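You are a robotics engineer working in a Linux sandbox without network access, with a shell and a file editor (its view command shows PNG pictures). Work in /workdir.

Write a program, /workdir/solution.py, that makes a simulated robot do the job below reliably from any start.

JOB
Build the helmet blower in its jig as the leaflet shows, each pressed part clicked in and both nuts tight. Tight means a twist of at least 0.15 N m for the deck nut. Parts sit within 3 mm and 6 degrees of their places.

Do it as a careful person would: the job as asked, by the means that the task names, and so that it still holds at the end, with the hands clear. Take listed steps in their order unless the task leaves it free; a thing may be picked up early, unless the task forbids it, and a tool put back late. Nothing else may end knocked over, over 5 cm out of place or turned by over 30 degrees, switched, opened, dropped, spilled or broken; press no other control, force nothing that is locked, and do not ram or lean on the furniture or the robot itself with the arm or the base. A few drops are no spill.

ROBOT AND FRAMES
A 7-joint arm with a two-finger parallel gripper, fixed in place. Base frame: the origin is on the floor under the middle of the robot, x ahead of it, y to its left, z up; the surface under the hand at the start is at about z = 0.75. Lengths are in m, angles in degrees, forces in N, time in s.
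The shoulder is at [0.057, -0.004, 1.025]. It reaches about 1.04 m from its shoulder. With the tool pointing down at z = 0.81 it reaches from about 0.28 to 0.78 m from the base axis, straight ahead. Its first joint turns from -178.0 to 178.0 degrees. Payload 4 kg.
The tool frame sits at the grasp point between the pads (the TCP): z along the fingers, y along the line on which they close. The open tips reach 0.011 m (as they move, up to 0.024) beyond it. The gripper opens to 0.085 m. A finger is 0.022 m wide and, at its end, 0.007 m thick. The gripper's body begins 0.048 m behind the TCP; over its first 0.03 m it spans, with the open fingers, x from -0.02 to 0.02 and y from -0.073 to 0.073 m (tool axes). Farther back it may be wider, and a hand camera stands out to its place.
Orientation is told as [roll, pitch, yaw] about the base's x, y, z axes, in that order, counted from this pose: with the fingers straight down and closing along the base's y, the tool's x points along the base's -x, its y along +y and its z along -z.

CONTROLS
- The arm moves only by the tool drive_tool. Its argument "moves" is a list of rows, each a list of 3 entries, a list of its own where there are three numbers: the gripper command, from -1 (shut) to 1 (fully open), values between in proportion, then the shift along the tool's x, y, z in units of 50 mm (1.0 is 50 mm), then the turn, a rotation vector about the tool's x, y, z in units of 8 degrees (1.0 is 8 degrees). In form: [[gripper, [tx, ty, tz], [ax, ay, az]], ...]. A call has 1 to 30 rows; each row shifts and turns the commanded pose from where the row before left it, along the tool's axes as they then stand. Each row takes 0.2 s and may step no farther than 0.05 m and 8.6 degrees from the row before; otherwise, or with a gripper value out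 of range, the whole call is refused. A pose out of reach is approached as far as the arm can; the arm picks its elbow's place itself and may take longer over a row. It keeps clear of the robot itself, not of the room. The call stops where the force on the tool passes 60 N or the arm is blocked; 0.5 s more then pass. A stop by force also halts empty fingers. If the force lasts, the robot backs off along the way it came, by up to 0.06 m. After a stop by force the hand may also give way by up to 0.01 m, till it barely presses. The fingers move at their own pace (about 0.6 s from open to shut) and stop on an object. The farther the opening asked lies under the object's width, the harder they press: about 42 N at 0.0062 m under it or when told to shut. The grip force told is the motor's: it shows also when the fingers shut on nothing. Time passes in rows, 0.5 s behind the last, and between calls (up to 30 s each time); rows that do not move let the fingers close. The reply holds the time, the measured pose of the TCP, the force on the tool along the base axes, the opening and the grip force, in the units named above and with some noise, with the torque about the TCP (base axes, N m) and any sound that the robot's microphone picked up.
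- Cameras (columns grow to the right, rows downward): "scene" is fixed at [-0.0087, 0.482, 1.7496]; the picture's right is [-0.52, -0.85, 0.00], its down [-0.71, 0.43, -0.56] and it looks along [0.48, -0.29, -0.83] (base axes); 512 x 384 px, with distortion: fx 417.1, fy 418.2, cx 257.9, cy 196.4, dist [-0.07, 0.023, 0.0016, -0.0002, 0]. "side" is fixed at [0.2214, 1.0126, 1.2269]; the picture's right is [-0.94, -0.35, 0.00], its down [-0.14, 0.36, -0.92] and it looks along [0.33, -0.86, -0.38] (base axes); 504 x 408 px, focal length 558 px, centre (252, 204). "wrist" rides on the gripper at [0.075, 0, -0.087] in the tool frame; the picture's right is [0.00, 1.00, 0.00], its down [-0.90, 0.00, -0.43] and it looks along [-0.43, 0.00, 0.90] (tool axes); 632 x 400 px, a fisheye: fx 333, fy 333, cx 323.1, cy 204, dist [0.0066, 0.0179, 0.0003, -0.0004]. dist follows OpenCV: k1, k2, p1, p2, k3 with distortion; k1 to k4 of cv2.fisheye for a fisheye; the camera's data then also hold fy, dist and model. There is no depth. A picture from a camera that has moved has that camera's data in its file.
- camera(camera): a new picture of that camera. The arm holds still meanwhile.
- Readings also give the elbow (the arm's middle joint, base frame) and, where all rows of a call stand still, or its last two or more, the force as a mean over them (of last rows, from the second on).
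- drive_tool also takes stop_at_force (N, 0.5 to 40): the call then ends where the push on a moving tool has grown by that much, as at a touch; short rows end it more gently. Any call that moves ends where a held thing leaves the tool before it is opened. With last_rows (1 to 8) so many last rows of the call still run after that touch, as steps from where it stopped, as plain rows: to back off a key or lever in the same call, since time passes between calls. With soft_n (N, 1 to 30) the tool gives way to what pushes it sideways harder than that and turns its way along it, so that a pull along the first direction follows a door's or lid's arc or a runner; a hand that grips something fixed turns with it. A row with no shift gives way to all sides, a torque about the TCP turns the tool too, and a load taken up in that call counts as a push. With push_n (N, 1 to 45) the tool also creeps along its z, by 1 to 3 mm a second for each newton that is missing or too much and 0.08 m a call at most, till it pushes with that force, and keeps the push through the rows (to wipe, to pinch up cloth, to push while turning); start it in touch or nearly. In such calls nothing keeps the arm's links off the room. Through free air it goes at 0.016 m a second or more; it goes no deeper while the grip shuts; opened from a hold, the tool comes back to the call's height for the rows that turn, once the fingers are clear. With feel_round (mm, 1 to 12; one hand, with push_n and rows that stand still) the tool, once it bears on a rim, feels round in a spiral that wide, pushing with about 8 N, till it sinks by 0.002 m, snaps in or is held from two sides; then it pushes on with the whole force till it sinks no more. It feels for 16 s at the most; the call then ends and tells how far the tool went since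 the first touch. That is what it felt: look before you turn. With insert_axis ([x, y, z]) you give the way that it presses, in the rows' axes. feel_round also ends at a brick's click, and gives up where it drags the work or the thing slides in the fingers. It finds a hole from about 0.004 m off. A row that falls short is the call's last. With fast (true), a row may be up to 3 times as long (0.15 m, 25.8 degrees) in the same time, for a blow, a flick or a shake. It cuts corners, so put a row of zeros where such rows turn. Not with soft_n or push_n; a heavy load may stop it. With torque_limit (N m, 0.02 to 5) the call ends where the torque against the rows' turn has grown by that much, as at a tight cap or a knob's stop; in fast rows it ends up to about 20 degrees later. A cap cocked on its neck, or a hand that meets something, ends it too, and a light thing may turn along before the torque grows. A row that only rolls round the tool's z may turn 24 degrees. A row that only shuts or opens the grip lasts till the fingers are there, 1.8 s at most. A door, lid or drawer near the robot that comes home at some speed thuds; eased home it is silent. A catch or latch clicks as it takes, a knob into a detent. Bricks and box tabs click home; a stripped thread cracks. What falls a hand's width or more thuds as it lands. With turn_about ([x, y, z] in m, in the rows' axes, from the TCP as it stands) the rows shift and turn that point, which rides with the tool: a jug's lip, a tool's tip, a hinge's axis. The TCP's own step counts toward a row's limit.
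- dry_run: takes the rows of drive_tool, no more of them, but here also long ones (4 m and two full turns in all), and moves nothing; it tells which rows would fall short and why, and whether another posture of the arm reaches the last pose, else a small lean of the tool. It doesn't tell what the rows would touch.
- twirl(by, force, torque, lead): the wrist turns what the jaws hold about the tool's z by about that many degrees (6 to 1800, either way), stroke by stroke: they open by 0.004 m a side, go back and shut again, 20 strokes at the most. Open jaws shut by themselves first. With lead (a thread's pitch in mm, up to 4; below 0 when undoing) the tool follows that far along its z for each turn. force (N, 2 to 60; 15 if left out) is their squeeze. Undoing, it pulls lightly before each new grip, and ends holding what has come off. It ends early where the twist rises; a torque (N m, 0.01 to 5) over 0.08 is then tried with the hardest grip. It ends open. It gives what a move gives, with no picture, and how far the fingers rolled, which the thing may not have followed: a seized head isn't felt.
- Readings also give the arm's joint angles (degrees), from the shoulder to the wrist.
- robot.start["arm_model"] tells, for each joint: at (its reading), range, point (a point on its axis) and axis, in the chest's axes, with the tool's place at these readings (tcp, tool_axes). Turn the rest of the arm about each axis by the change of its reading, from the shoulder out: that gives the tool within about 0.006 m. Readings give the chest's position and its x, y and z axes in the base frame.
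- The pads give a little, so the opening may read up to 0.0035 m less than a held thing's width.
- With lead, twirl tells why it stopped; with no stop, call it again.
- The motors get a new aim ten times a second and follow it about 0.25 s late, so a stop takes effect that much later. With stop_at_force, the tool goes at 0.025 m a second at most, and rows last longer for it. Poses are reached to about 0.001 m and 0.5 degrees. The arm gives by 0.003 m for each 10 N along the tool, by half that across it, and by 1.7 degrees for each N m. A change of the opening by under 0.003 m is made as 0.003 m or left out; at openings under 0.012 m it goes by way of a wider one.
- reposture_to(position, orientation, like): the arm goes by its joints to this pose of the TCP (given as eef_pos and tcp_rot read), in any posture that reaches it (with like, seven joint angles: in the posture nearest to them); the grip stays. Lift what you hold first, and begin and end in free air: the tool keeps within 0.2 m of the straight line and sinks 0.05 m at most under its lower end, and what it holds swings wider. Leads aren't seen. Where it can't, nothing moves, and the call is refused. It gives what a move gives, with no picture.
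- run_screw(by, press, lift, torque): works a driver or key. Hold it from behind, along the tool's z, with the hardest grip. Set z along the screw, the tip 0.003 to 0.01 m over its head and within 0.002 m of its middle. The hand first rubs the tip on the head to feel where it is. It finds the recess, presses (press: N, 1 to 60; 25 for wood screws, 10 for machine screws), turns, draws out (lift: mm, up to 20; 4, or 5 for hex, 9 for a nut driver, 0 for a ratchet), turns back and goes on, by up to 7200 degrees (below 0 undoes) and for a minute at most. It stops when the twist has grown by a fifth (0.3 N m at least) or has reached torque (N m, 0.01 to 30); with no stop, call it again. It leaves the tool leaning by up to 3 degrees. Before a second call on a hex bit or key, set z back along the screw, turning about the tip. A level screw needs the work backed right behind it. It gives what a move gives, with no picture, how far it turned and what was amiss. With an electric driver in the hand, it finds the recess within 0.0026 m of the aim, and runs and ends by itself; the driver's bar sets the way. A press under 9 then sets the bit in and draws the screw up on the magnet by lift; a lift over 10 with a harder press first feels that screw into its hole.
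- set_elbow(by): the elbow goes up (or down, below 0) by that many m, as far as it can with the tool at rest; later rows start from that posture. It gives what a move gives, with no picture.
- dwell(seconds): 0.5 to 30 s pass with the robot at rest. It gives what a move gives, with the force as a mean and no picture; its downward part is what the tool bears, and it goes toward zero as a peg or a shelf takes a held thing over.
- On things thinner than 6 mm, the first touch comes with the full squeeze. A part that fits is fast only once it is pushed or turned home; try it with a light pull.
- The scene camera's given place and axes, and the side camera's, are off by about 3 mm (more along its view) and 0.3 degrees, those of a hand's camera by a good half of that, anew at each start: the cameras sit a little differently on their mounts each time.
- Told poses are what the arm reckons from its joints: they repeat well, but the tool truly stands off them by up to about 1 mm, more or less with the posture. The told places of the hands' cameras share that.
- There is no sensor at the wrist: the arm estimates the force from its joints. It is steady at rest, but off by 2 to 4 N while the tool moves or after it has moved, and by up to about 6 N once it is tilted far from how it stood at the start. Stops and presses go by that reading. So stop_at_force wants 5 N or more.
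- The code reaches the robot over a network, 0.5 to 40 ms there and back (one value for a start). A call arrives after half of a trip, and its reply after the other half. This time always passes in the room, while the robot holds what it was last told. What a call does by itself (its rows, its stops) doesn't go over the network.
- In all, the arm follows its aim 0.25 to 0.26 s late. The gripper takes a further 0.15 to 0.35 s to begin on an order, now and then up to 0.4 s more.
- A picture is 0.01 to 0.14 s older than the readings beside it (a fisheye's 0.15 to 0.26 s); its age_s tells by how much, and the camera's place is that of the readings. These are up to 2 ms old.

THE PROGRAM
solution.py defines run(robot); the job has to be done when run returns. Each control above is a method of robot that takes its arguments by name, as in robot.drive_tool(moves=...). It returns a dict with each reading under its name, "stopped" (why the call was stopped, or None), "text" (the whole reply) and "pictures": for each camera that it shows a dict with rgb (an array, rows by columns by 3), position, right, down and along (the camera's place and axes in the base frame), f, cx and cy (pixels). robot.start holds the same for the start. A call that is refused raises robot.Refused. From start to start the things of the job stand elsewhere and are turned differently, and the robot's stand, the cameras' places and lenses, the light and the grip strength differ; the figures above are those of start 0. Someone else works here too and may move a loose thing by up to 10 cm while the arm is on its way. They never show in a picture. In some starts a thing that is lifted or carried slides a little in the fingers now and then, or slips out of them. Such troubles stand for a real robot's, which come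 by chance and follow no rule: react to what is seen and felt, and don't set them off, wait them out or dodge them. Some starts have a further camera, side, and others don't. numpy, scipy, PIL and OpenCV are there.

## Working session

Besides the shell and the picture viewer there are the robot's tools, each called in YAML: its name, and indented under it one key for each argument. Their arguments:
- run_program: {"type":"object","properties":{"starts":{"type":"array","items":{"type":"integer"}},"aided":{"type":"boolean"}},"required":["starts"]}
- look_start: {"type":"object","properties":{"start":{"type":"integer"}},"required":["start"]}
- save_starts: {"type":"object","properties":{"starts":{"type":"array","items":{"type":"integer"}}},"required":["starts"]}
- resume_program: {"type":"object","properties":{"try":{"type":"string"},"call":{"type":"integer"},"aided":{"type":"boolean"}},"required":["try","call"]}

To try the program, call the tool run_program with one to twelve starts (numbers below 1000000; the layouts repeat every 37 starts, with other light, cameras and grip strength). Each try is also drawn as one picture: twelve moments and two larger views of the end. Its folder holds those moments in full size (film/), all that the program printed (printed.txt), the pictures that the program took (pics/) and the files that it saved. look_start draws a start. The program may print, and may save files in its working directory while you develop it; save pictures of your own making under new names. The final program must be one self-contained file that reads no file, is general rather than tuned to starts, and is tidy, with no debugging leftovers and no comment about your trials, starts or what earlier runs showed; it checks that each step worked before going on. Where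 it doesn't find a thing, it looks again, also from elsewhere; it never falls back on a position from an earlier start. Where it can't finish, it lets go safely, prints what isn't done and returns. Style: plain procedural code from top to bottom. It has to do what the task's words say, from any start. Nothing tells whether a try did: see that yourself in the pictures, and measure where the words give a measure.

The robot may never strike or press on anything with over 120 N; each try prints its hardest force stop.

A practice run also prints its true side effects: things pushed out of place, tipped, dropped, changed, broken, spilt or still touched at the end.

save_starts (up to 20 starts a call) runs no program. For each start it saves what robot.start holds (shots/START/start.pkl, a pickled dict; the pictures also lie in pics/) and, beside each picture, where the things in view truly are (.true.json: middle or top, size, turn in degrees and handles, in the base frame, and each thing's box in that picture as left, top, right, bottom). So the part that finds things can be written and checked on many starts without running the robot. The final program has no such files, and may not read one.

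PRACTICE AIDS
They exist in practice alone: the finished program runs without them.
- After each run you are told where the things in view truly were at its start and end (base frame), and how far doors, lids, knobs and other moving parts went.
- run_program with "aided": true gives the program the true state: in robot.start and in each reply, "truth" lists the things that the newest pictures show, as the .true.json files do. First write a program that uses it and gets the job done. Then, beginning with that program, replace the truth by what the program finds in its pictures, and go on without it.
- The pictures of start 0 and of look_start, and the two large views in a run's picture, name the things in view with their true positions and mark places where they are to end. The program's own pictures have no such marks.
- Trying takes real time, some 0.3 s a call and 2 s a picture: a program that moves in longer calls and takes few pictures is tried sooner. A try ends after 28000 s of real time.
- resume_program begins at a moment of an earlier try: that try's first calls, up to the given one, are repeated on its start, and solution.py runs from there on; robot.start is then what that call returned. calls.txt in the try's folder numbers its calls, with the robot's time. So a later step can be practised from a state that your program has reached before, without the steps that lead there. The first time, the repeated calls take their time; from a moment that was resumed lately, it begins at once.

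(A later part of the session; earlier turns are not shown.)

```bash
cd /workdir && cat src/47_detect.py src/48_fallen.py
```

```text
# ---------------------------------------------------------------- finding the parts

CELL = 1.5 * MM
LEVELS = np.r_[-6:33:3, 33:94:6] * MM
FIELD = np.dstack(np.meshgrid(np.arange(-0.66, 0.66, CELL), np.arange(-0.39, 0.27, CELL))).astype(np.float32)


def ground(points):
    """The height of the table, the mat or the blower under points in the jig's frame."""
    within = [section_distance(prism, points[..., 0], points[..., 1]) < 0 for prism in (BLOWER, MAT)]
    return np.select(within, [(DECK_TOP if named("deck").fixed else FLOOR) * MM, 0.0], MAT[2])


def settled(model, T):
    """The pose lowered onto the bench, and tipped over the mat's edge if it would not stay on it."""
    T = inv(S.jig) @ T
    middle = apply(T, model["weight"])
    beyond = np.abs(middle[:2]) - MAT[4:6]
    outward = np.sign(middle) * np.eye(3)[beyond.argmax()]
    options = []
    for tip in np.arange(0, 38, 2) if 0 < beyond.max() < model["reach"] else [0]:
        tipped = twist(np.r_[middle, np.radians(tip) * np.cross(UP, outward)]) @ shift(*-middle) @ T
        skin = apply(tipped, model["skin"])
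        options.append(raised(tipped, (ground(skin) - skin[:, 2]).max()))
    return S.jig @ min(options, key=lambda option: apply(option, model["weight"])[2])


def on_the_bench(kind, T):
    """Whether a part at that pose stands or lies level on the mat or the table."""
    lowest = apply(inv(S.jig) @ T, SHAPES[kind]["skin"])[:, 2].min()
    return lowest < 0.002 and angle_between(T[2, :3], level(kind, T)[2, :3]) < 4


def level(kind, T):
    """The pose turned about the part's middle by the least that makes it stand or lie level."""
    up = T[2, :3]
    if abs(up[2]) > 0.7 or KINDS[kind].spin >= 90:
        down_to = np.sign(up) * np.eye(3)[np.abs(up).argmax()]
    else:
        down_to = unit(up * [1, 1, 0])
    middle = shift(*SHAPES[kind]["middle"])
    return T @ middle @ twist(np.r_[0, 0, 0, unit(np.cross(down_to, up)) * np.radians(angle_between(up, down_to))]) @ inv(middle)


def hue_map(view, hue):
    """Where the view, rid of its colour cast, shows that hue, or no strong colour for None."""
    if "hsv" not in view:
        rgb = cv2.GaussianBlur(np.asarray(view["rgb"], np.float32), (0, 0), 0.8)
        some = rgb[::6, ::6].reshape(-1, 3) + 1
        cast = np.median(some / some.mean(1, keepdims=True), 0)
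        view["hsv"] = cv2.cvtColor(np.clip(rgb / cast, 0, 255).astype(np.uint8), cv2.COLOR_RGB2HSV)
    h, s, v = cv2.split(view["hsv"])
    if hue is None:
        return ((s < 85) | (v < 30)).astype(np.float32)
    return ((s > 55) & (v > 30)) * cv2.LUT(h, (np.abs(wrap(2.0 * np.arange(256) - hue)) < 12).astype(np.float32))


def finger_mask(view):
    """Where the picture is not taken up by the fingers."""
    free = np.zeros(view["image"].shape[:2], np.uint8)
    free[4:-4, 4:-4] = 1
    for T, prisms in view["hand"]:
        for x, y, z0, z1, hx, hy, _, _ in prisms:
            corners = list(itertools.product((x - hx, x + hx), (y - hy, y + hy), (z0, z1)))
            pixels = project(view, apply(inv(view["T"]) @ T, corners))
            cv2.fillConvexPoly(free, cv2.convexHull(pixels.astype(np.int32)), 0)
    return cv2.erode(free, np.ones((15, 15)))


def level_layer(views, height, measure):
    """The mean over the views of what measure makes of each, laid onto the plane that high over the mat."""
    coarse = FIELD[3::8, 3::8] + 0.5 * CELL
    points = apply(S.jig, np.dstack([coarse, np.full(coarse.shape[:2], height)]))
    total, weights = 0.0, np.zeros(FIELD.shape[:2] + (1,), np.float32)
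    for view in views:
        steep = unit(view["T"][:3, 3] - points)[..., 2]
        rows, columns = np.nonzero(steep > 0.68)
        if not len(rows):
            continue
        if "free" not in view:
            view["free"] = finger_mask(view)
        part = np.s_[rows.min():rows.max() + 1, columns.min():columns.max() + 1]
        pixels = cv2.resize(project(view, apply(inv(view["T"]), points[part])).astype(np.float32), None, fx=8, fy=8)
        weight = sample(view["free"], pixels) * cv2.resize(np.clip(5 * (steep[part] - 0.68), 0, 1), None, fx=8, fy=8)
        values = measure(view, pixels) * weight[..., None].astype(np.float32)
        if np.isscalar(total):
            total = np.zeros(FIELD.shape[:2] + values.shape[2:], np.float32)
        part = np.s_[8 * rows.min():8 * rows.max() + 8, 8 * columns.min():8 * columns.max() + 8]
        total[part] += values
        weights[part] += weight[..., None]
    return total / (weights + 0.2)


def edge_directions(view, pixels):
    """The edges as vectors at twice the angle of their normals, of length 1 where they are clear."""
    flat = cv2.GaussianBlur(sample(view["image"], pixels), (0, 0), 0.6)
    gx, gy = (cv2.Sobel(flat, -1, *order, scale=0.125) for order in ((1, 0), (0, 1)))
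    add = np.ones((1, 3), np.float32)
    a, b = cv2.transform(gx * gx - gy * gy, add), cv2.transform(2 * gx * gy, add)
    scale = 1 / (cv2.magnitude(a, b) + 2 + 2 * view["grain"] ** 2)
    return cv2.merge([a * scale, b * scale])


def resting_poses(kind, rests):
    """The kind's poses on a level floor, at all its different yaws, with its middle over the origin."""
    model, spin = SHAPES[kind], KINDS[kind].spin
    for rest in rests:
        skin = apply(rest, model["skin"] - model["middle"])
        period = spin if abs(rest[2, 2]) > 0.5 else 180 if KINDS[kind].flips else 360
        count = int(np.ceil(np.radians(period) * norm(skin[:, :2]).max() / max(3 * MM, model["reach"] / 22)))
        for yaw in np.arange(max(count, 1)) * period / max(count, 1):
            yield yaw, shift(0, 0, -skin[:, 2].min()) @ turn("z", yaw) @ rest @ shift(*-model["middle"])


def likely_poses(kind, rests, edges, allowed, number):
    """The places among the allowed cells where level edges lie as this kind's would, best first."""
    model, cells = SHAPES[kind], np.flatnonzero(allowed)
    best, which, poses = np.zeros(len(cells), np.float32), np.zeros(len(cells), int), list(resting_poses(kind, rests))
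    spots = FIELD.reshape(-1, 2)[cells]
    sunk = np.digitize(section_distance(MAT, *spots.T), [1 * MM, 10 * MM])
    for k, (yaw, T) in enumerate(poses):
        points, tangents = visible_edges(model, apply(inv(T), (0, 0, 0.3)))
        points, tangents = apply(T, points), tangents @ T[:3, :3].T
        level = np.flatnonzero(np.abs(tangents[:, 2]) < 0.5)
        along = np.abs(tangents[level] @ turn("z", yaw)[:3, 0]) > 0.7
        sums, alive = np.zeros((2, len(cells)), np.float32), np.arange(len(cells))
        for n in range(24):
            for k_sum, group in enumerate((level[along], level[~along])):
                i = group[int(n * 0.618 % 1 * len(group))]
                x, y = np.round(points[i, :2] / CELL).astype(int)
                layers = np.abs(LEVELS[:, None] - points[i, 2] + [0, 3 * MM, 6 * MM]).argmin(0) * allowed.size
                found = edges.take(cells[alive] + layers[sunk[alive]] + y * FIELD.shape[1] + x, mode="clip").view(np.int8)
                double = 2 * np.radians(heading(tangents[i]))
                sums[k_sum] -= found[::2] * np.float32(np.cos(double) / 127) + found[1::2] * np.float32(np.sin(double) / 127)
            score = (sums.min(0) + sums.mean(0)) / (2 * n + 2)
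            if n in (3, 9):
                alive, sums = alive[score > 0.08], sums[:, score > 0.08]
        better = score > best[alive]
        best[alive[better]], which[alive[better]] = score[better], k
    out = []
    while len(out) < number and len(cells) and best.max() > 0.12:
        i = best.argmax()
        out.append((best[i], S.jig @ shift(*spots[i]) @ poses[which[i]][1]))
        best[norm(spots - spots[i]) < 0.012] = 0
    return out


def views_of(point, views, blockers, most=4):
    """The nearest views that show the point."""
    seen = [view for view in views if in_sight(view, point[None], blockers)[0]]
    return sorted(seen, key=lambda view: norm(view["T"][:3, 3] - point))[:most]


def colour_share(kind, T, views, blockers):
    model, seen = SHAPES[kind], []
    points = apply(T, model["skin"] + 1.5 * MM * unit(model["middle"] - model["skin"]))
    for view in views:
        pixels = project(view, apply(inv(view["T"]), points))[None]
        seen += list(sample(hue_map(view, KINDS[kind].hue), pixels)[0][in_sight(view, points, blockers)])
    return np.mean(seen) if seen else 0.0


def look_alikes(kind, T):
    """The pose and those that are easily taken for it."""
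    body = shift(0, 0, SHAPES[kind]["solids"][0][2:4].mean())
    others = {"deck": [turn("z", 180)], "timer": [turn("z", 90)]}.get(kind, [])
    if kind in ("timer", "motor") and T[2, 2] < 0.99:
        others += [INVERTED] + [INVERTED @ other for other in others]
    return [T] + [T @ body @ other @ inv(body) for other in others]


def ways_to_rest(model, T):
    """How a thing could rest about where T puts it: by the mat's edge on the mat, beside it or across the edge."""
    outward = np.sign(apply(inv(S.jig) @ T, model["middle"])[:2])
    rests = []
    for nudge in (0, -3 * MM, 3 * MM):
        move_by = S.jig[:3, :2] @ (nudge * outward)
        rest = shift(*-move_by) @ settled(model, shift(*move_by) @ T)
        if all(norm(untwist(inv(rest) @ other) * [100, 100, 100, 2, 2, 2]) > 0.2 for other in rests):
            rests.append(rest)
    return rests


def examine(kind, guess, views):
    """Fits a kind near a guessed resting pose: (how well it is borne out, pose)."""
    model = SHAPES[kind]
    blockers = blockers_near(apply(guess, model["middle"]))
    views = views_of(apply(settled(model, guess), model["middle"]) + 0.3 * model["reach"] * UP, views, blockers)
    best = (0.0, guess)
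    for start in [rest for T in look_alikes(kind, guess) for rest in ways_to_rest(model, T)]:
        start = best_match(model, [start], views, grid(3 * MM, 0.75 * MM), blockers)[0][1]
        T, share = fit(model, start, views, leeway((4, 4, 1.5), (4, 4, 8)), blockers, (4, 3, 2, 1.5))
        best = max(best, (share, T), key=lambda item: item[0])
    return best[0] * min(1.0, colour_share(kind, best[1], views, blockers) / 0.5), best[1]


def free_cells(reach):
    """Where on the bench the middle of a thing could be that reaches at least that far to all sides."""
    coarse = FIELD[1::4, 1::4]
    free = (np.abs(coarse[..., 0]) < 0.58) & (coarse[..., 1] > -0.31) & (coarse[..., 1] < 0.18)
    for T, model in things() + [(S.jig @ T, model) for T, model in BENCH[2:]]:
        near = free & (norm(coarse - apply(inv(S.jig) @ T, model["middle"])[:2]) < model["reach"] + reach)
        points = apply(S.jig, np.c_[coarse[near], np.full(near.sum(), 0.003)])
        free[near] = ~hidden(filled(model), apply(inv(T), points), apply(inv(T), S.jig[:3, 3] + 100 * UP), reach)
    return cv2.resize(free.astype(np.uint8), None, fx=4, fy=4, interpolation=cv2.INTER_NEAREST) > 0


def mistaken(kind, T):
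    """Whether something at that pose was taken for the kind before, and a closer look said no."""
    return any(kind == other and norm(apply(T, SHAPES[kind]["middle"]) - spot) < 0.005 for other, spot in S.mistaken)


def find_parts(views, enough=0.4):
    """Looks in the views for every part whose place is not known."""
    edges = np.array([(127 * cv2.GaussianBlur(level_layer(views, z, edge_directions), (0, 0), 0.7)).astype(np.int8)
                      for z in LEVELS])
    strength = norm(edges[5] / 127).astype(np.float32)

    @functools.lru_cache(maxsize=1)
    def colour(hue):
        return level_layer(views, 0.012, lambda view, pixels: sample(hue_map(view, hue), pixels)[..., None])

    for kind, traits in KINDS.items():
        for rests in traits.rests:
            wanted = [part for part in S.parts if part.kind == kind and part.T is None]
            if not wanted:
                break
            model = SHAPES[kind]
            width = int(2 * min(model["reach"], 0.03) / CELL) | 1
            busy = cv2.blur(strength, (width, width))
            allowed = free_cells(0.003) & (cv2.blur(colour(traits.hue), (width, width)) > (0.4 if traits.hue is None else 0.06))
            allowed[::2, ::2] = allowed[1::2, 1::2] = False
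            guesses = likely_poses(kind, rests, edges.view(np.int16), allowed & (busy > 0.05), len(wanted) + 9)
            found = []
            for _, T in guesses:
                if sum(share > 0.52 for share, _ in found) < len(wanted):
                    found.append(examine(kind, T, views))
            debug(kind, guesses, found)  #D
            for share, T in sorted(found, key=lambda item: -item[0]):
                if wanted and share > enough and not mistaken(kind, T) and gap(apply(T, model["skin"]), things()) > -0.003:
                    wanted.pop(0).T = T


# ---------------------------------------------------------------- finding a fallen part in any attitude

def modelled_edges(view):
    """For each of eight directions, where the view should show edges of the things whose places are known."""
    maps, back = np.zeros((8,) + view["image"].shape[:2], np.uint8), inv(view["T"])
    for T, model in things() + [(S.jig @ T, model) for T, model in BENCH[:2]]:
        points, tangents = visible_edges(model, apply(inv(T), view["T"][:3, 3]))
        ends = project(view, apply(back @ T, points[:, None] + tangents[:, None] * [[-0.5], [0.5]] * model["step"]))
        bins = direction_bins(ends[:, 1] - ends[:, 0])
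        for k in range(8):
            cv2.polylines(maps[k], np.round(ends[(bins - k + 1) % 8 < 3]).astype(np.int32), False, 255, 3)
    return maps


def seen_as_from(view, before):
    """An earlier picture from nearly the same place, drawn onto the view's pixels."""
    ahead = apply(view["T"], grid(0.2, 0.1) + (0, 0, 0.25))
    now, then = (project(each, apply(inv(each["T"]), ahead)) for each in (view, before))
    warp = np.linalg.lstsq(np.c_[then, np.ones(len(then))], now, rcond=None)[0].T
    return cv2.warpAffine(softened(before["rgb"]), warp, view["image"].shape[1::-1], borderMode=cv2.BORDER_REPLICATE)


def new_edges(view, before=None):
    """The direction (0 to 7) of each edge that neither a known thing nor an earlier view accounts for; -1 elsewhere."""
    clear, direction = gradients(view)
    pixels = np.dstack(np.meshgrid(np.arange(clear.shape[1]), np.arange(clear.shape[0])))
    across = np.dstack([np.cos(direction), np.sin(direction)])
    crest = (clear > 0.4) & (clear >= np.maximum(sample(clear, pixels + across), sample(clear, pixels - across)))
    old = modelled_edges(view)
    if before is not None:
        image = seen_as_from(view, before)
        old = np.maximum(old, edge_maps({"image": image}))
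        change = cv2.GaussianBlur(view["image"] - image, (0, 0), 1.5)
        change = norm(change - np.median(change, (0, 1)))
        crest &= cv2.dilate(change, np.ones((5, 5))) > 4 + 3 * np.median(change)
    bins = np.round(direction / (np.pi / 8)).astype(int) % 8
    crest &= np.take_along_axis(old, bins[None], 0)[0] < 110 * clear
    return np.where(crest & finger_mask(view), bins, -1).astype(np.int8)


def odd_spots(kind, views, number):
    """The spots over the bench at which the views show most new edges, and the kind's colour; best first."""
    reach, hue = SHAPES[kind]["reach"], KINDS[kind].hue
    spots = np.mgrid[-0.62:0.62:0.006, -0.32:0.22:0.006, 0:0.19:0.009].reshape(3, -1).T
    spots = apply(S.jig, spots[(spots[:, 2] > ground(spots)) & (spots[:, 2] < 0.075 + 2 * ground(spots))])
    total, count = np.zeros(len(spots)), np.zeros(len(spots))
    for view in views:
        size = 0.45 * reach * view["f"] / 0.28
        busy = cv2.GaussianBlur((view["new"] >= 0).astype(np.float32), (0, 0), size)
        if hue is not None:
            busy = busy * np.sqrt(cv2.GaussianBlur(hue_map(view, hue), (0, 0), size))
        near = np.flatnonzero(unit(view["T"][:3, 3] - spots)[:, 2] > 0.6)
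        u, v = np.clip(project(view, apply(inv(view["T"]), spots[near])), 0, np.array(busy.shape[::-1]) - 1).astype(int).T
        seen = finger_mask(view)[v, u]
        total[near] += seen * np.sqrt(busy[v, u])
        count[near] += seen
    score, bodies, out = total / (count + 1) * (count > 1), surroundings(), []
    while len(out) < number and score.max() > 0:
        spot = spots[score.argmax()]
        clear = gap(spot[None], bodies) > 0
        score[norm((spots - spot) * [1, 1, 0.6]) < (reach if clear else 0.004)] = 0
        out += [spot] * int(clear)
    return out


def attitudes(kind):
    """Turns of a kind, about 18 degrees apart, that cover all its looks."""
    traits = KINDS[kind]
    for tilt in range(0, 37 if kind == "deck" else 91 if traits.flips else 181, 18):
        for side in np.linspace(0, 360, max(1, round(20 * np.sin(np.radians(tilt)))), endpoint=False):
            for spin in np.arange(0, traits.spin or 1, 18):
                yield turn("z", side) @ turn("y", tilt) @ turn("z", spin)


def lenient(view, spot, slack):
    """The view with only its new edges, as broad as things at that spot that miss them by the slack."""
    width = 1.5 + view["f"] * slack / norm(view["T"][:3, 3] - spot)
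    others = (((view["new"] < 0) | ((view["new"] - k + 1) % 8 > 2)).astype(np.uint8) for k in range(8))
    maps = [(255 * np.exp(-(cv2.distanceTransform(gaps, cv2.DIST_L2, 3) / width) ** 2)).astype(np.uint8) for gaps in others]
    return {**view, "hand": [], "maps": np.array(maps)}


def match_any_attitude(kind, spot, views):
    """Searches from coarse to fine for the kind's pose near a spot: (how well it is borne out, pose)."""
    model, blockers = SHAPES[kind], blockers_near(spot)
    views, middle = views_of(spot, views, blockers), shift(*model["middle"])
    guesses = [shift(*spot) @ R @ inv(middle) for R in attitudes(kind)]
    for apart, steps, keep in ((18, 4, 12), (9, 2, 6), (4.5, 2, 6)):
        cell = model["reach"] * np.radians(apart) / 2
        ranked = best_match(model, guesses, [lenient(view, spot, 0.7 * cell) for view in views],
                            grid(steps * cell, cell, steps * cell), most=36)
        best = []
        for _, T in ranked:
            if len(best) < keep and all(norm(T[:3, :3] - other[:3, :3]).max() > np.radians(1.2 * apart) for other in best):
                best.append(T)
        guesses = [T @ middle @ twist(np.r_[0, 0, 0, np.radians(apart / 2) * v]) @ inv(middle)
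                   for T in best for v in grid(1, 1, 1 if KINDS[kind].spin else 0)]
    found, strict = [], [lenient(view, spot, 0.0) for view in views]
    for T in [alike for T in best for alike in look_alikes(kind, T)]:
        T, share = fit(model, T, views, leeway(4, 8), blockers, (4, 3, 2, 1.5))
        news = slide(model, T, strict, np.zeros((1, 3)), blockers)[0]
        depth = gap(apply(T, model["skin"]), surroundings())
        trace(kind, T, share, news, depth)  #D
        if -0.008 < depth < 0.006 and not mistaken(kind, T):
            found.append(((share + news) / 2 * min(1.0, colour_share(kind, T, views, blockers) / 0.5), T))
    return max(found, key=lambda item: item[0], default=(0.0, None))


def find_fallen(part, views, enough):
    """Looks for a part that has newly come to rest, in any attitude and on or against anything."""
    best = (0.0, None)
    for spot in odd_spots(part.kind, views, 8):
        if best[0] < 0.5:
            best = max(best, match_any_attitude(part.kind, spot, views), key=lambda item: item[0])
    log("fallen", part.name, round(best[0], 2), best[1] is not None and (brief(best[1]), against_truth(part, best[1])))  #D
    if best[0] > enough:
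        part.T, part.askew = best[1], True
```

```bash
cd /workdir && cat src/50_travel.py src/60_survey.py src/65_plan.py
```

```text
# ---------------------------------------------------------------- keeping clear of things

def surroundings(skip=(), bench=True):
    bodies = things(skip)
    return bodies + [(S.jig @ T, model) for T, model in BENCH] if bench and S.jig is not None else bodies


def gap(points, bodies, most=0.03):
    """The least distance of the points from the bodies, counted up to most."""
    for T, model in bodies:
        near = points[norm(points - apply(T, model["middle"])) < model["reach"] + most]
        local = apply(inv(T), near)
        for prism in model["room"]:
            close = ((local[:, 2] < prism[3] + most) & (np.abs(local[:, 0] - prism[0]) < prism[4] + most)
                     & (np.abs(local[:, 1] - prism[1]) < prism[5] + most))
            if close.any():
                most = min(most, distance([prism], local[close]).min())
        if most < 0:
            break
    return most


def carried_points():
    """Points on the hand and on what it holds, in the tool frame."""
    points = hand_points(round(S.width / MM / 2) * 2)[::3]
    if S.held is not None:
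        points = np.vstack([points, apply(S.hold, SHAPES[S.held.kind]["skin"])])
    return points


def within_reach(T):
    """The pose drawn toward the robot as far as the arm's length requires."""
    to_wrist = T[:3, 3] - S.hand_length * T[:3, 2] - S.shoulder
    excess = norm(to_wrist[:2]) - np.sqrt((S.upper_arm + S.forearm - 0.014) ** 2 - to_wrist[2] ** 2)
    return shift(*(-max(excess, 0) * unit(to_wrist[:2]))) @ T


def way_to(goal, berth):
    """Waypoints to the goal: straight up, across at the lowest height that clears everything, and straight down."""
    points, bodies = carried_points(), surroundings()
    start = S.aim
    across = norm(goal[:2, 3] - start[:2, 3])
    room = berth + min(0.025, 0.004 + 0.3 * (across + 0.1 * norm(untwist(inv(start) @ goal)[3:])))
    lowest = min(start[2, 3], goal[2, 3])
    if S.held is None and across > 0.1:
        lowest = max(lowest, BENCH_HEIGHT + 0.135)
    for height in np.arange(min(lowest, 1.19), 1.2, 0.015):
        a, b = (within_reach(raised(T, height - T[2, 3])) if height > T[2, 3] else T for T in (start, goal))
        if all(gap(apply(T, points), bodies, room) >= room for T in [a] + between(a, b, 0.02, 12.0)):
            break
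    return [T for T, end in ((a, start), (b, goal)) if T is not end] + [goal]


def travel(goal, settle=2, berth=0.0):
    for _ in range(2):
        if move(*way_to(goal, berth), settle=settle):
            return
        if "out of reach" not in S.reply["text"]:
            break
        unwind(goal[:3, 3])
    raise Trouble("the arm did not get where it was sent")


def camera_pose(target, far, R):
    """The pose with the tool turned as R from which the camera looks straight at the target from that far."""
    R = R[:3, :3]
    return pose(target - R @ (CAMERA_AT + far * unit(np.array([-0.43, 0.0, 0.9]))), R)


def unwind(p):
    """Brings the arm into its plain posture, elbow up and wrist in mid range, high over the bench's front."""
    move(within_reach(raised(S.aim, max(0.0, 1.1 - S.aim[2, 3]))))
    side = azimuth(p)
    for far, height in ((0.42, 1.1), (0.36, 1.15), (0.48, 1.2)):
        goal = np.r_[S.shoulder[:2] + far * unit(p[:2] - S.shoulder[:2]), height]
        try:
            take_reading(S.robot.reposture_to(position=goal.tolist(), orientation=[0.0, 0.0, float(wrap(side + 180))],
                                              like=[float(side), 15, 0, 80, 0, 85, 0]))
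            S.aim = S.tool
            return
        except S.robot.Refused:
            continue


# ---------------------------------------------------------------- the first look round

def new_part(name, kind, T=None, fixed=False):
    part = types.SimpleNamespace(name=name, kind=kind, T=T, fixed=fixed, seated=False, parked=False, askew=False,
                                 has_lain=False, way_known=False, missed=False, faint=False, clicked=False,
                                 last_seen=np.zeros(3), turnovers=0, strokes=0, spots=[])
    S.parts.append(part)
    return part


def named(name):
    return next(part for part in S.parts if part.name == name)


WHOLE_BENCH = [(x, 0.0) for x in np.linspace(-0.42, 0.42, 7)] + [(x, -0.13) for x in np.linspace(0.42, -0.42, 5)]
WHOLE_BENCH_AGAIN = [(x, -0.2) for x in np.linspace(-0.45, 0.45, 6)] + [(x, 0.05) for x in np.linspace(0.49, -0.49, 8)]


def survey(spots, yaws=(-90, -120, -60)):
    """Pictures from above of spots given in the jig's frame."""
    views = []
    for x, y in spots:
        target = apply(S.jig, (x, y, 0))
        options = [camera_pose(target, far, S.jig @ turn("x", lean) @ turn("z", yaw) @ DOWN)
                   for far in (0.28, 0.34) for yaw in yaws for lean in (22, 10, 35, 0, 48)]
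        for goal in options:
            if strain(goal) < 1 and gap(apply(goal, hand_points(84)), surroundings()) >= 0.03:
                travel(goal)
                views.append(look())
                break
    return views


def find_base(views):
    """The jig's pose from views of it, starting from the rough one; None if the base is not seen there."""
    model, base = SHAPES["base"], S.jig[:3, 3]
    views = sorted(views, key=lambda view: norm(view["T"][:3, 3] - base))[:2]
    guesses = [S.jig @ turn("z", a) for a in np.arange(-6, 6.1, 1.5)]
    T = best_match(model, guesses, views, grid(0.045, 0.0015))[0][1]
    T, share = fit(model, T, views, leeway((10, 10, 3), (0.1, 0.1, 3)), spans=(3, 3, 2, 2, 1.5))
    return shift(0, 0, base[2] - T[2, 3]) @ T if share > 0.3 else None


def circle_round(height, far):
    """Pictures from all round of the spot that high over the jig's middle."""
    target, views = apply(S.jig, (0, 0, height)), []
    outward = np.cross(-UP, np.r_[unit(target[:2] - S.shoulder[:2]), 0])
    for wrist, lean in ((-125, 0), (-60, 0), (0, 24), (0, -12), (60, 0), (125, 0)):
        for more in (0, 8, 16):
            goal = camera_pose(target, far, tool_at(target, wrist, np.radians(lean + more) * outward))
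            if np.isfinite(strain(goal)):
                travel(goal, settle=3)
                views.append(look())
                break
    return views


def remember_the_deck():
    """Replaces the earlier pictures of the jig, now that the deck is on."""
    set_opening(WIDEST)
    S.earlier = [view for view in S.earlier if norm(view["tool"][:2, 3] - S.jig[:2, 3]) > 0.12]
    S.earlier += [bare(view) for view in circle_round(DECK_TOP * MM, 0.33)]


def revisit(earlier, berth):
    """New pictures from where these were taken, with the edges that are new in them."""
    views = []
    for before in sorted(earlier, key=lambda view: view["time"]):
        travel(before["tool"], berth=berth)
        views.append(look())
        views[-1]["new"] = new_edges(views[-1], before)
        log("revisit", before["time"])  #D
    return views


def search_for(part):
    """Looks for a part whose place is not known: round where it was last seen, then over the whole bench.
    The hand keeps so far from everything that the part could stand on top of it."""
    set_opening(WIDEST)
    berth, views = SHAPES[part.kind]["skin"][:, 2].max(), []
    earlier = [view for view in S.earlier if gap(apply(view["tool"], hand_points(84)), things(), berth) >= berth]
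    earlier.sort(key=lambda view: norm(apply(view["T"], (0, 0, 0.25))[:2] - part.last_seen[:2]))
    for some, enough in ((earlier[:6], 0.4), (earlier[6:], 0.3)):
        views += revisit(some, berth)
        find_parts(views, 0.52)
        if part.T is None:
            find_fallen(part, views, enough)
        if part.T is not None:
            return
    views.clear()
    find_parts(survey(WHOLE_BENCH_AGAIN, (-60, -120, -90)))
    if part.T is None:
        raise Stuck("the " + part.name + " can not be found")


# ---------------------------------------------------------------- choosing grasps

# Where each kind is gripped (mm): its width between the pads, the yaw of the closing line from its y axis
# (None: round), half the face's breadth, and the heights between which the face lies.
GRIPS = {
    "motor": [(29.6, None, 0, 1, 27.5)],
    "fan": [(18, None, 0, 11, 20.3)],
    "filter": [(70, 0, 6, 0, 48), (12, 90, 35, 0, 48)],
    "timer": [(20, 0, 11, 0, 40), (22, 90, 10, 0, 40)],
    "cutout": [(14, 0, 12, 0, 28), (24, 90, 7, 0, 28)],
    "deck": [(50, None, 0, 44, 59)],
    "nut": [(22, None, 0, 0, 12)],
    "wheel": [(23, None, 0, 0, 10.2)],
    "heater": [(41.5, None, 0, 0, 30)],
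    "duct": [(57, None, 0, 0, 90)],
    "guard": [(56.6, None, 0, 7.7, 18.8)],
    "prop": [(17.6, None, 0, 75.5, 80.4)],
}
GRIPS_WHEN_FALLEN = {"timer": [(5.8, None, 0, 42, 68)], "prop": [(13, None, 0, 20, 62)],
                     "fan": [(53.5, 90 + k * 360 / 7, 12, 1.4, 9.9) for k in range(7)]}
# Squat parts fall upright by themselves when they are let go on their foot's edge, tilted so many degrees.
TOPPLES = {"fan": 60, "guard": 40, "nut": 35, "wheel": 35, "heater": 30}


def is_round(kind):
    return KINDS[kind].spin < 90


def grasps(kind, T, tilts, fine):
    """The ways to grip a kind that rests at T, tilted so many degrees from its axis: (cost, width, tool in its frame).
    With fine there are more of them, also off the middle of the pads."""
    first_yaw = heading(np.cross(T[2, :3], UP)) - 90 if abs(T[2, 2]) < 0.998 else 0.0
    all_round = first_yaw + np.arange(0, 360, 10 if fine else 15)
    for width, yaw, breadth, z0, z1 in GRIPS[kind] + (GRIPS_WHEN_FALLEN.get(kind, []) if T[2, 2] < 0.9 else []):
        across, up = np.meshgrid(np.linspace(-breadth, breadth, 15 if breadth else 1), np.linspace(z0, z1, 25))
        face = np.c_[across.ravel(), 0 * up.ravel(), up.ravel()] * MM
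        tip = fingertip(width * MM)
        for tilt, aside in itertools.product(tilts, (0, -4, 4, -7, 7) if fine else (0,)):
            yaws = [a for a in (all_round if yaw is None else (yaw, yaw + 180))
                    if abs((T @ turn("z", a))[2, 1]) < 0.55 and (T @ turn("z", a) @ turn("y", tilt))[2, 2] > 0.33]
            heights = np.linspace(z0, z1, 3 + min(int((z1 - z0) / 5), 7))[::1 if abs(tilt) <= 90 else -1]
            if tilt % 180 == 0:
                places = [(heights[-1], bite) for bite in (5, 6.5, 8, 9.5, 11, 13, 16, 20, 25, 30) if bite < z1 - z0 + 10]
            else:
                places = itertools.product(heights[1:], (0, 2.5, 5, 8, 12))
            for height, bite in places if yaws else []:
                G = shift(0, 0, height * MM) @ turn("y", tilt) @ DOWN @ shift(aside * MM, 0, bite * MM - tip)
                on_pad = apply(inv(G), face)
                on_pad = on_pad[(np.abs(on_pad[:, 0]) < 10 * MM) & (on_pad[:, 2] < tip - 0.5 * MM) & (on_pad[:, 2] > tip - 0.036)]
                lever = norm(on_pad.std(0)) if len(on_pad) > 3 else 0.0
                if lever > 1.1 * MM and on_pad[:, 2].min() < tip - 3.5 * MM:
                    cost = 4 * MM / lever + min(abs(tilt), 180 - abs(tilt)) / 90 + abs(aside) / 10 + 2 * (width < 10)
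                    for a in yaws:
                        yield cost + 3 * abs((T @ turn("z", a))[2, 1]), width * MM, turn("z", a) @ G


def room_for_hand(tool, width, bodies, own):
    """(cost, margin): how tight it is to come down onto a grasp with the fingers a margin wider on each side."""
    best = (np.inf, None)
    points = apply(tool, hand_points(round(width / MM)))
    shut = gap(points, bodies, 0.006)
    if shut < 0.8 * MM or gap(points, [own], 0.001) < -1.2 * MM:
        return best
    for margin in (5 * MM, 3 * MM, 2 * MM):
        points = apply(tool, hand_points(round(min(width + 2 * margin, WIDEST) / MM)))
        low = points[points[:, 2] < points[:, 2].min() + 0.06]
        points = np.vstack([points] + [low[::2] + rise * UP for rise in (0.008, 0.02, 0.04)])
        room = min(shut, gap(points, bodies, 0.006), gap(points, [own], 0.006) + 0.5 * MM)
        if room > 0.8 * MM:
            best = min(best, (3 * MM / room + 2 * MM / margin - 0.9, margin), key=lambda item: item[0])
        if room >= min(shut, margin):
            break
    return best


def tool_cost(tool):
    lean, wrist = lean_and_wrist(tool)
    return 2 * strain(tool) + 0.5 * norm(lean) ** 2


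def failures_near(tool):
    """How often a grasp much like this one has just failed."""
    return sum(norm(tool[:3, 3] - other[:3, 3]) < 0.008 and norm(tool[:3, :3] - other[:3, :3]).max() < 0.4
               for other in S.grasps_tried)


def either_way_up(part):
    return KINDS[part.kind].flips and not part.way_known


def turned_over(kind, T):
    middle = shift(*SHAPES[kind]["middle"])
    return T @ middle @ INVERTED @ inv(middle)


def plan_transfer(part, targets, tilts, fine):
    """The best grasp to take the part from where it rests to one of the (cost, pose) targets, or None."""
    model, bodies, known = SHAPES[part.kind], surroundings([part.name]), {}

    def room(tool, width, T):
        key = (np.round(tool[:3] * 2000).astype(int).tobytes(), width)
        if key not in known:
            known[key] = room_for_hand(tool, width, bodies, (T, model))
        return known[key]

    def ends(G):
        """The target poses for this grasp with the arm's cost there, cheapest first."""
        spun = inv(turn("z", heading(G[:2, 1]))) if is_round(part.kind) else np.eye(4)
        key = np.round((spun @ G)[:3, :3], 2).tobytes()
        if key not in known:
            known[key] = sorted(((cost + tool_cost(P @ spun @ G), k) for k, (cost, P) in enumerate(targets)))[:12]
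        return [(cost, targets[k][1] @ spun) for cost, k in known[key] if np.isfinite(cost)]

    options = []
    for T in [part.T, turned_over(part.kind, part.T)][:1 + either_way_up(part)]:
        for cost, width, G in grasps(part.kind, T, tilts, fine):
            cost += tool_cost(T @ G) + 0.8 * failures_near(T @ G)
            if np.isfinite(cost) and ends(G):
                options.append((cost + ends(G)[0][0], cost, T, width, G))
    best = types.SimpleNamespace(cost=9.0)
    for least, cost, T, width, G in sorted(options, key=lambda option: option[0])[:6000]:
        if least > best.cost - 0.1:
            break
        tight, margin = room(T @ G, width, T)
        for end_cost, P in ends(G):
            if cost + tight + end_cost > best.cost - 0.1:
                break
            end_tight, end_margin = room(P @ G, width, P)
            if cost + tight + end_cost + end_tight < best.cost and np.isfinite(strain(P @ G)):
                best = types.SimpleNamespace(cost=cost + tight + end_cost + end_tight, T=T, G=G, P=P, width=width,
                                             margin=margin, end_margin=end_margin)
    return best if best.cost < 9.0 else None


def seat_of(part):
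    return named(part.host).T @ part.seat


def seats(part):
    step = 15 if is_round(part.kind) else KINDS[part.kind].spin
    return [(0.0, seat_of(part) @ turn("z", yaw)) for yaw in np.arange(0, 360, step)]


def parking_places(part, rest, nearest=0.36):
    """Free spots on the bench's front strip, with the part turned as rest and at all yaws."""
    model, others, out = SHAPES[part.kind], things([part.name]), []
    here = S.tool[:3, 3] if part is S.held else part.T[:3, 3]
    for x, y in itertools.product(np.arange(-0.48, 0.49, 0.06), (-0.17, -0.23)):
        spot = apply(S.jig, (x, y - max(0.0, model["reach"] - 0.085), 0))
        far = norm(spot[:2] - S.shoulder[:2])
        if nearest < far < 0.66 and gap(spot[None], others, 0.2) > model["reach"] + 0.05:
            used = sum(norm((spot - other)[:2]) < 0.04 for other in part.spots[1:])
            out.append((2 * norm(spot - here) + 3 * abs(far - 0.52) + 0.4 * used, spot))
    poses = []
    for cost, spot in sorted(out, key=lambda item: item[0])[:8]:
        T = settled(model, pose(spot, rest[:3, :3]) @ shift(*-model["middle"]))
        poses += [(cost, shift(*spot) @ turn("z", yaw) @ shift(*-spot) @ T) for yaw in range(0, 360, 20)]
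    return poses


def tilt_of(part):
    tilt = angle_between(part.T[:3, 2], UP)
    return min(tilt, 180 - tilt) if either_way_up(part) else tilt


def handy_to_stand_up(part):
    """Parking places where the part lies on its side, in line with the robot."""
    if is_round(part.kind) or tilt_of(part) >= 135:
        rests = [FLAT @ turn("z", spin) for spin in range(0, 360, 180 if is_round(part.kind) else 90)]
    else:
        rests = [level(part.kind, part.T)]
    poses = []
    for rest in rests:
        for cost, P in parking_places(part, rest, 0.49):
            off = angle_between(P[:2, 2], S.shoulder[:2] - P[:2, 3])
            if (min(off, 180 - off) if either_way_up(part) else off) < 25:
                poses.append((cost, P))
    return poses


def both_ways(*tilts):
    return sorted({sign * tilt for tilt in tilts for sign in (1, -1)}, key=abs)


def ways_on(part, to_seat, fine):
    """The moves that bring a part nearer to its seat, best first: (what it leads to, targets, tilts of the tool)."""
    tilt = tilt_of(part)
    if tilt < 4 and to_seat and on_the_bench(part.kind, part.T):
        yield "seat", seats(part), [0]
        yield "seat", seats(part), both_ways(11, 22)
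    if 45 <= tilt < 135:
        yield "bench", parking_places(part, UPRIGHT), both_ways(48, 55, 62, 69)
    if tilt >= 45 and part.kind in TOPPLES:
        on_edge = [place for lean in both_ways(TOPPLES[part.kind]) for place in parking_places(part, turn("x", lean))]
        yield "topple", on_edge, both_ways(62, 76, 90, 104, 111, 118, 125)
    if tilt >= 135 and part.kind != "fan":
        yield "bench", handy_to_stand_up(part), both_ways(118, 125, 132, 139, 146)
    if fine or not part.parked:
        if tilt < 45:
            yield "bench", parking_places(part, UPRIGHT), both_ways(0, 11, 22, 33) + both_ways(6, 16) * fine
        elif tilt < 135:
            yield "bench", handy_to_stand_up(part), both_ways(90, 75, 105, 60, 120)
        else:
            yield "bench", parking_places(part, INVERTED, 0.49), [180] + both_ways(169, 158)
    if fine and not on_the_bench(part.kind, part.T):
        yield "topple", parking_places(part, part.T), both_ways(*range(0, 181, 15))


def ways_into_the_open(part):
    """The straight pushes that give a part on the bench more room: (the room gained, direction, length)."""
    skin = apply(part.T, SHAPES[part.kind]["skin"])
    walls = [(T, {**model, "room": filled(model)}) for T, model in things([part.name]) + [(S.jig, FILTER_STANDS)]]
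    now = gap(skin, walls)
    for way in [(S.jig @ turn("z", yaw))[:3, 0] for yaw in range(0, 360, 15)] if now > -0.004 else []:
        rooms = [gap(skin + far * way, walls) - 0.05 * far for far in np.arange(0, 0.145, 0.01)]
        rooms = list(itertools.takewhile(lambda item: item[1] + 0.0005 * item[0] > min(now, 0) - 0.001, enumerate(rooms)))
        steps, room = max(rooms, key=lambda item: item[1])
        if room > now + 0.004 and apply(inv(S.jig), skin + 0.01 * steps * way)[:, 1].min() > -0.26:
            yield room - now, way, 0.01 * steps


def plan_push(part):
    """The best way to push a part into the open with the shut fingertips: the tool's first and last pose, or None."""
    model, hand, bodies = SHAPES[part.kind], hand_points(0), surroundings([part.name])
    weight = apply(part.T, model["weight"])
    floor = S.jig[2, 3] + ground(apply(inv(S.jig), weight))
    leans = [(0, 0)] + list(itertools.product((18, 36), range(0, 360, 45)))
    options = [(gain - height - lean / 5000, way, far, turn("z", side) @ turn("x", lean) @ turn("z", yaw - side) @ DOWN, height)
               for gain, way, far in ways_into_the_open(part)
               for yaw, height, (lean, side) in itertools.product(range(0, 360, 90), (0.003, 0.009), leans)]
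    for _, way, far, attitude, height in sorted(options, key=lambda option: -option[0]):
        start = shift(*weight) @ turn("z", heading(way)) @ attitude @ shift(0, 0, 0.004 - fingertip(0))
        start = raised(start, floor + height - apply(start, hand)[:, 2].min())
        while gap(apply(start, hand), [(part.T, model)], 3 * MM) < 3 * MM:
            start = shift(*-3 * MM * way) @ start
        end = shift(*(far + 0.004) * way) @ start
        path = [start, raised(start, 0.008), raised(start, 0.02)] + between(start, end, 0.01, 90)
        if np.isfinite(strain(start) + strain(end)) and all(gap(apply(T, hand), bodies, 1.5 * MM) >= 1.5 * MM for T in path):
            return start, end
    return None


def next_move(part, to_seat=True):
    """A plan that takes the part to its seat or else to a spot from which that is easier; None if there is none."""
    for fine in (False, True):
        plans = []
        for leads_to, targets, tilts in ways_on(part, to_seat, fine):
            plan = plan_transfer(part, targets, tilts, fine)
            if plan:
                plan.leads_to = leads_to
                if plan.cost < 4.8 or part.parked or fine:
                    return plan
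                plans.append((plan.cost + len(plans), plan))
        if plans:
            return min(plans, key=lambda item: item[0])[1]
    return None
```

```bash
cd /workdir && cat src/70_handle.py
```

```text
# ---------------------------------------------------------------- looking closely

def close_views(target, reach, skip, number=2):
    """Pictures of a spot from near by, from sides as different as the arm allows."""
    outward = np.cross(-UP, np.r_[unit(target[:2] - S.shoulder[:2]), 0])
    bodies, blockers = surroundings(), blockers_near(target, skip)
    around = target + reach * np.array([(0.7, 0, 0), (-0.7, 0, 0), (0, 0.7, 0), (0, -0.7, 0), (0, 0, 0)])
    points, options = hand_points(round(S.opening / MM))[::2], []
    for wrist, lean in itertools.product(range(-120, 121, 30), (0, 14, 28, 42)):
        for far in max(0.16, 0.12 + 0.9 * reach) + np.arange(0, 0.17, 0.02):
            goal = camera_pose(target, far, tool_at(target, wrist, np.radians(lean) * outward))
            if np.isfinite(strain(goal)) and gap(apply(goal, points), bodies, 0.018) >= 0.018:
                eye, hid = apply(goal, CAMERA_AT), np.zeros(len(around), bool)
                for T, prisms in blockers:
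                    hid |= hidden(prisms, apply(inv(T), around), apply(inv(T), eye))
                options.append((strain(goal) + 10 * far + 3 * hid.mean() + lean / 100, goal, unit(eye - target)))
                break
    views, taken = [], []
    while options and len(views) < number:
        costs = [cost + 0.2 * abs(lean_and_wrist(goal)[1] - lean_and_wrist(S.aim)[1]) / 90
                 + sum(max(0, 48 - angle_between(way, other)) for other in taken) / 12 for cost, goal, way in options]
        _, goal, way = options.pop(int(np.argmin(costs)))
        travel(goal)
        views.append(look())
        taken.append(way)
    return views


def shaft_hole_contrast(T, views):
    """How much darker than its surroundings the timer shaft's hole would be, if the deck stood at T."""
    ring = np.array([(np.cos(a), np.sin(a), 0) for a in np.arange(8) * np.pi / 4])
    points = apply(T, (np.r_[TIMER_AT, 44] + np.vstack([1.2 * ring, 6 * ring])) * MM)
    total = 0.0
    for view in views:
        if in_sight(view, points, [(T, SHAPES["deck"]["solids"])]).all():
            grey = sample(view["image"], project(view, apply(inv(view["T"]), points))[None])[0].mean(1)
            total += grey[8:].mean() - grey[:8].mean()
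    return total


def measure(kind, guess, views, blockers):
    """Fits a part near a guessed pose, resting on what is under it unless it clearly does not: (share, pose)."""
    model = SHAPES[kind]
    free, free_share = fit(model, guess, views, leeway(3, 5), blockers)
    skin, flat = apply(inv(S.jig) @ free, model["skin"]), level(kind, free)
    options = [(0.8 * free_share, raised(free, max(0.0, ground(skin).min() - skin[:, 2].min())))]
    for rest in ways_to_rest(model, flat):
        tipped = angle_between(rest[2, :3], flat[2, :3]) > 1
        prior = leeway((2, 2, 0.5), (2, 2, 3)) if tipped else leeway((2, 2, 0.01), (0.01, 0.01, 3))
        rest, share = fit(model, rest, views, prior, blockers, (3, 2, 1.5, 1.5))
        if abs(rest[2, 3] - free[2, 3]) < 3.5 * MM and angle_between(rest[2, :3], free[2, :3]) < 5:
            share = max(share, 0.8 * free_share + 0.15 * share)
        options.append((0.95 * share if tipped else share, rest))
    log("measure", *[f"{s:.2f}" + brief(T) for s, T in options])  #D
    return max(options, key=lambda item: item[0])


def check_neighbours(view, part):
    """Notes the other loose parts that the view should show and does not."""
    eye = view["T"][:3, 3]
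    for other in loose_parts():
        model = SHAPES[other.kind]
        middle = apply(other.T, model["middle"])
        if other is not part and not other.faint and norm(middle - eye) < 0.33:
            blockers = blockers_near(middle, [other.name])
            if share_in_sight(model, other.T, view, blockers) > 0.85:
                score = slide(model, other.T, [view], grid(2 * MM, 1 * MM), blockers).max()
                other.missed = other.missed or score < 0.38
                if score < 0.38: log("MISSED", other.name, round(score, 2), brief(other.T), against_truth(other, other.T))  #D


def second_opinion(part, views):
    """The pose, if any, that close views suggest for a fallen part when all attitudes are tried again."""
    known, part.T = part.T, None
    for view in views:
        view["new"] = new_edges(view)
    _, T = match_any_attitude(part.kind, apply(known, SHAPES[part.kind]["middle"]), views)
    part.T = known
    return [] if T is None else [T]


def inspect(part):
    """Measures where a loose part rests, and forgets its place if it is not there."""
    model = SHAPES[part.kind]
    middle = apply(part.T, model["middle"])
    set_opening(0.06)
    views = close_views(middle, model["reach"], [part.name], 4 if part.askew else 2)
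    blockers = blockers_near(middle, [part.name])
    guesses = look_alikes(part.kind, best_match(model, [part.T], views, grid(8 * MM, 0.75 * MM), blockers)[0][1])
    if part.askew:
        guesses += second_opinion(part, views)
    found = [measure(part.kind, T, views, blockers) for T in guesses]
    merits = [shaft_hole_contrast(T, views) if part.kind == "deck" else share for share, T in found]
    merits[0] += 0.04
    share, T = found[int(np.argmax(merits))]
    log("inspect", part.name, round(share, 2), brief(T), "moved", small(inv(part.T) @ T), against_truth(part, T))  #D
    if share > 0.28 and colour_share(part.kind, T, views, blockers) > 0.3:
        part.faint = part.faint or (part.missed and norm(apply(T, model["middle"]) - middle) < 2 * MM)
        part.T, part.missed = T, False
        for view in views:
            check_neighbours(view, part)
    else:
        lose(part, middle)


def lose(part, spot):
    part.T, part.last_seen = None, spot
    part.parked = part.way_known = part.missed = part.askew = False


def locate(part):
    """Makes sure of a loose part's place, searching for it where need be."""
    for _ in range(4):
        searched = part.T is None
        if searched:
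            search_for(part)
        inspect(part)
        if part.T is not None:
            return
        if searched:
            S.mistaken.append((part.kind, part.last_seen))
    raise Stuck("the " + part.name + " can not be found")


def loose_parts():
    return [part for part in S.parts if not part.fixed and part.T is not None]


def missed_parts():
    return [part for part in loose_parts() if part.missed]


# ---------------------------------------------------------------- taking and putting down

def height_to_clear(part, tool):
    """How far the open hand has to rise from that pose for its tips to be over the part."""
    tips = apply(tool, hand_points(round(S.opening / MM)))[:, 2].min()
    return max(apply(part.T, SHAPES[part.kind]["skin"])[:, 2].max() - tips, 0.005) + 0.01


def way_out():
    """Waypoints that lift the held part, with a step aside if something is in the way of going straight up."""
    points, bodies = apply(S.aim, carried_points()), things([S.held.host])
    way = np.array([(0.5, 0.5, 0.004), (1, 1, 0.008), (1, 1, 0.016), (1, 1, 0.024), (1, 1, 0.032), (1, 1, 0.04)])

    def tightness(aside):
        return sum(1 * MM - gap(points + step, bodies, 1 * MM) for step in way * np.r_[aside, 1]) + 0.1 * norm(aside)

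    if tightness(np.zeros(2)) < 1 * MM:
        return [within_reach(raised(S.aim, 0.02))]
    aside = min(grid(0.012, 0.003)[:, :2], key=tightness)
    log("way out", aside / MM, tightness(aside) / MM, tightness(np.zeros(2)) / MM)  #D
    return [within_reach(shift(*aside, rise) @ S.aim) for rise in (0.008, 0.04)]


def last_look(part):
    """Checks from right over a part that it and its neighbours are still there, and refines its place."""
    model, view, blockers = SHAPES[part.kind], look(), blockers_near(part.T[:3, 3], [part.name])
    if share_in_sight(model, part.T, view, blockers) > 0.2:
        T, share = fit(model, part.T, [view], leeway((2, 2, 0.05), (0.01, 0.01, 2)), blockers)
        moved = apply(T, model["middle"]) - apply(part.T, model["middle"])
        log("hover", round(share, 2), small(inv(part.T) @ T), against_truth(part, T))  #D
        if share < 0.22 or norm(moved) > 3 * MM:
            raise Trouble("the " + part.name + " is no longer where it was")
        part.T = shift(*moved) @ part.T if is_round(part.kind) else T
    check_neighbours(view, part)
    if missed_parts():
        S.grasps_tried.pop()
        raise Trouble("the " + missed_parts()[0].name + " is not seen where it was")


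def pick_up(part, plan):
    part.T, part.has_lain = plan.T, part.has_lain or tilt_of(part) >= 45
    S.opening = min(plan.width + 2 * plan.margin, WIDEST)
    hover = height_to_clear(part, part.T @ plan.G)
    travel(within_reach(raised(part.T @ plan.G, hover)), settle=3)
    S.grasps_tried.append(part.T @ plan.G)
    last_look(part)
    grasp = part.T @ plan.G
    if not move(raised(grasp, hover - 0.005)) or feel_toward(grasp, 8, 0.005):
        raise Trouble("the fingers met something on the way down to the " + part.name)
    set_opening(plan.width - 0.009)
    log("grip", round(S.width / MM, 2), "of", plan.width / MM, S.reply["grip_force"], small(inv(grasp) @ S.tool))  #D
    if not -0.0045 < S.width - plan.width < 0.0015:
        set_opening(plan.width + 2 * plan.margin)
        raise Trouble("the " + part.name + " is not gripped as it should be")
    along_pads = untwist(inv(S.tool) @ grasp) * [1, 0, 1, 0, 1, 0]
    S.held, S.hold, S.plan, S.grip_width = part, twist(along_pads) @ inv(plan.G), plan, S.width
    if not move(*way_out(), step=0.008):
        raise Trouble("the " + part.name + " did not come up")
    S.grasps_tried.clear()


def still_held():
    return S.width > S.grip_width - 0.004


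def check_hold():
    if not still_held():
        raise Trouble("the " + S.held.name + " slipped out of the fingers")


def tool_for(target):
    return target @ inv(S.hold)


def rise_over(part):
    move(within_reach(raised(S.aim, height_to_clear(part, S.tool) + 0.015)), step=0.012)


def let_go():
    part = S.held
    part.T, part.askew, S.held = S.tool @ S.hold, False, None
    set_opening(S.plan.width + 2 * S.plan.end_margin)
    rise_over(part)


def put_down():
    part, goal = S.held, tool_for(S.plan.P)
    travel(within_reach(raised(goal, 0.04)), settle=1)
    feel_toward(raised(goal, 0.012), 8, 0.005)
    check_hold()
    feel_toward(raised(goal, -0.005), 6, 0.002)
    log("put", round(over(goal) / MM, 1), S.reply["ft_force"], bool(S.reply["stopped"]), against_truth(part, S.plan.P))  #D
    let_go()
    part.T, part.parked = S.plan.P, True
    part.spots.append(apply(part.T, SHAPES[part.kind]["middle"]))
    if S.plan.leads_to == "topple":
        lose(part, S.plan.P[:3, 3])


def push(part, start, end):
    """Pushes a loose part along with the shut fingertips."""
    set_opening(0.0)
    travel(within_reach(raised(start, height_to_clear(part, start))))
    if not feel_toward(start, 8, 0.005):
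        feel_toward(end, 10, 0.004)
        part.T, part.askew, part.parked = shift(*(S.tool - start)[:3, 3]) @ part.T, True, False
    move(shift(*0.003 * unit((start - end)[:3, 3])) @ S.aim)
    rise_over(part)


def free_the_hand():
    """After a trouble: notes what the hand has lost, rises, and sets down what it still holds."""
    part = S.held
    for _ in range(2):
        drive([S.aim] * 3)
        if S.held is not None and not still_held():
            lose(part, S.tool[:3, 3])
            S.held = None
        move(within_reach(raised(S.aim, 0.03)), step=0.012)
    if S.held is not None:
        plan, bodies = S.plan, surroundings()
        places = [(cost + tool_cost(P @ plan.G), P) for cost, P in parking_places(part, plan.P)]
        roomy = (P for cost, P in sorted(places, key=lambda item: item[0]) if np.isfinite(cost)
                 and np.isfinite(room_for_hand(P @ plan.G, plan.width, bodies, (P, SHAPES[part.kind]))[0]))
        plan.P = next(roomy, plan.T)
        put_down()
```

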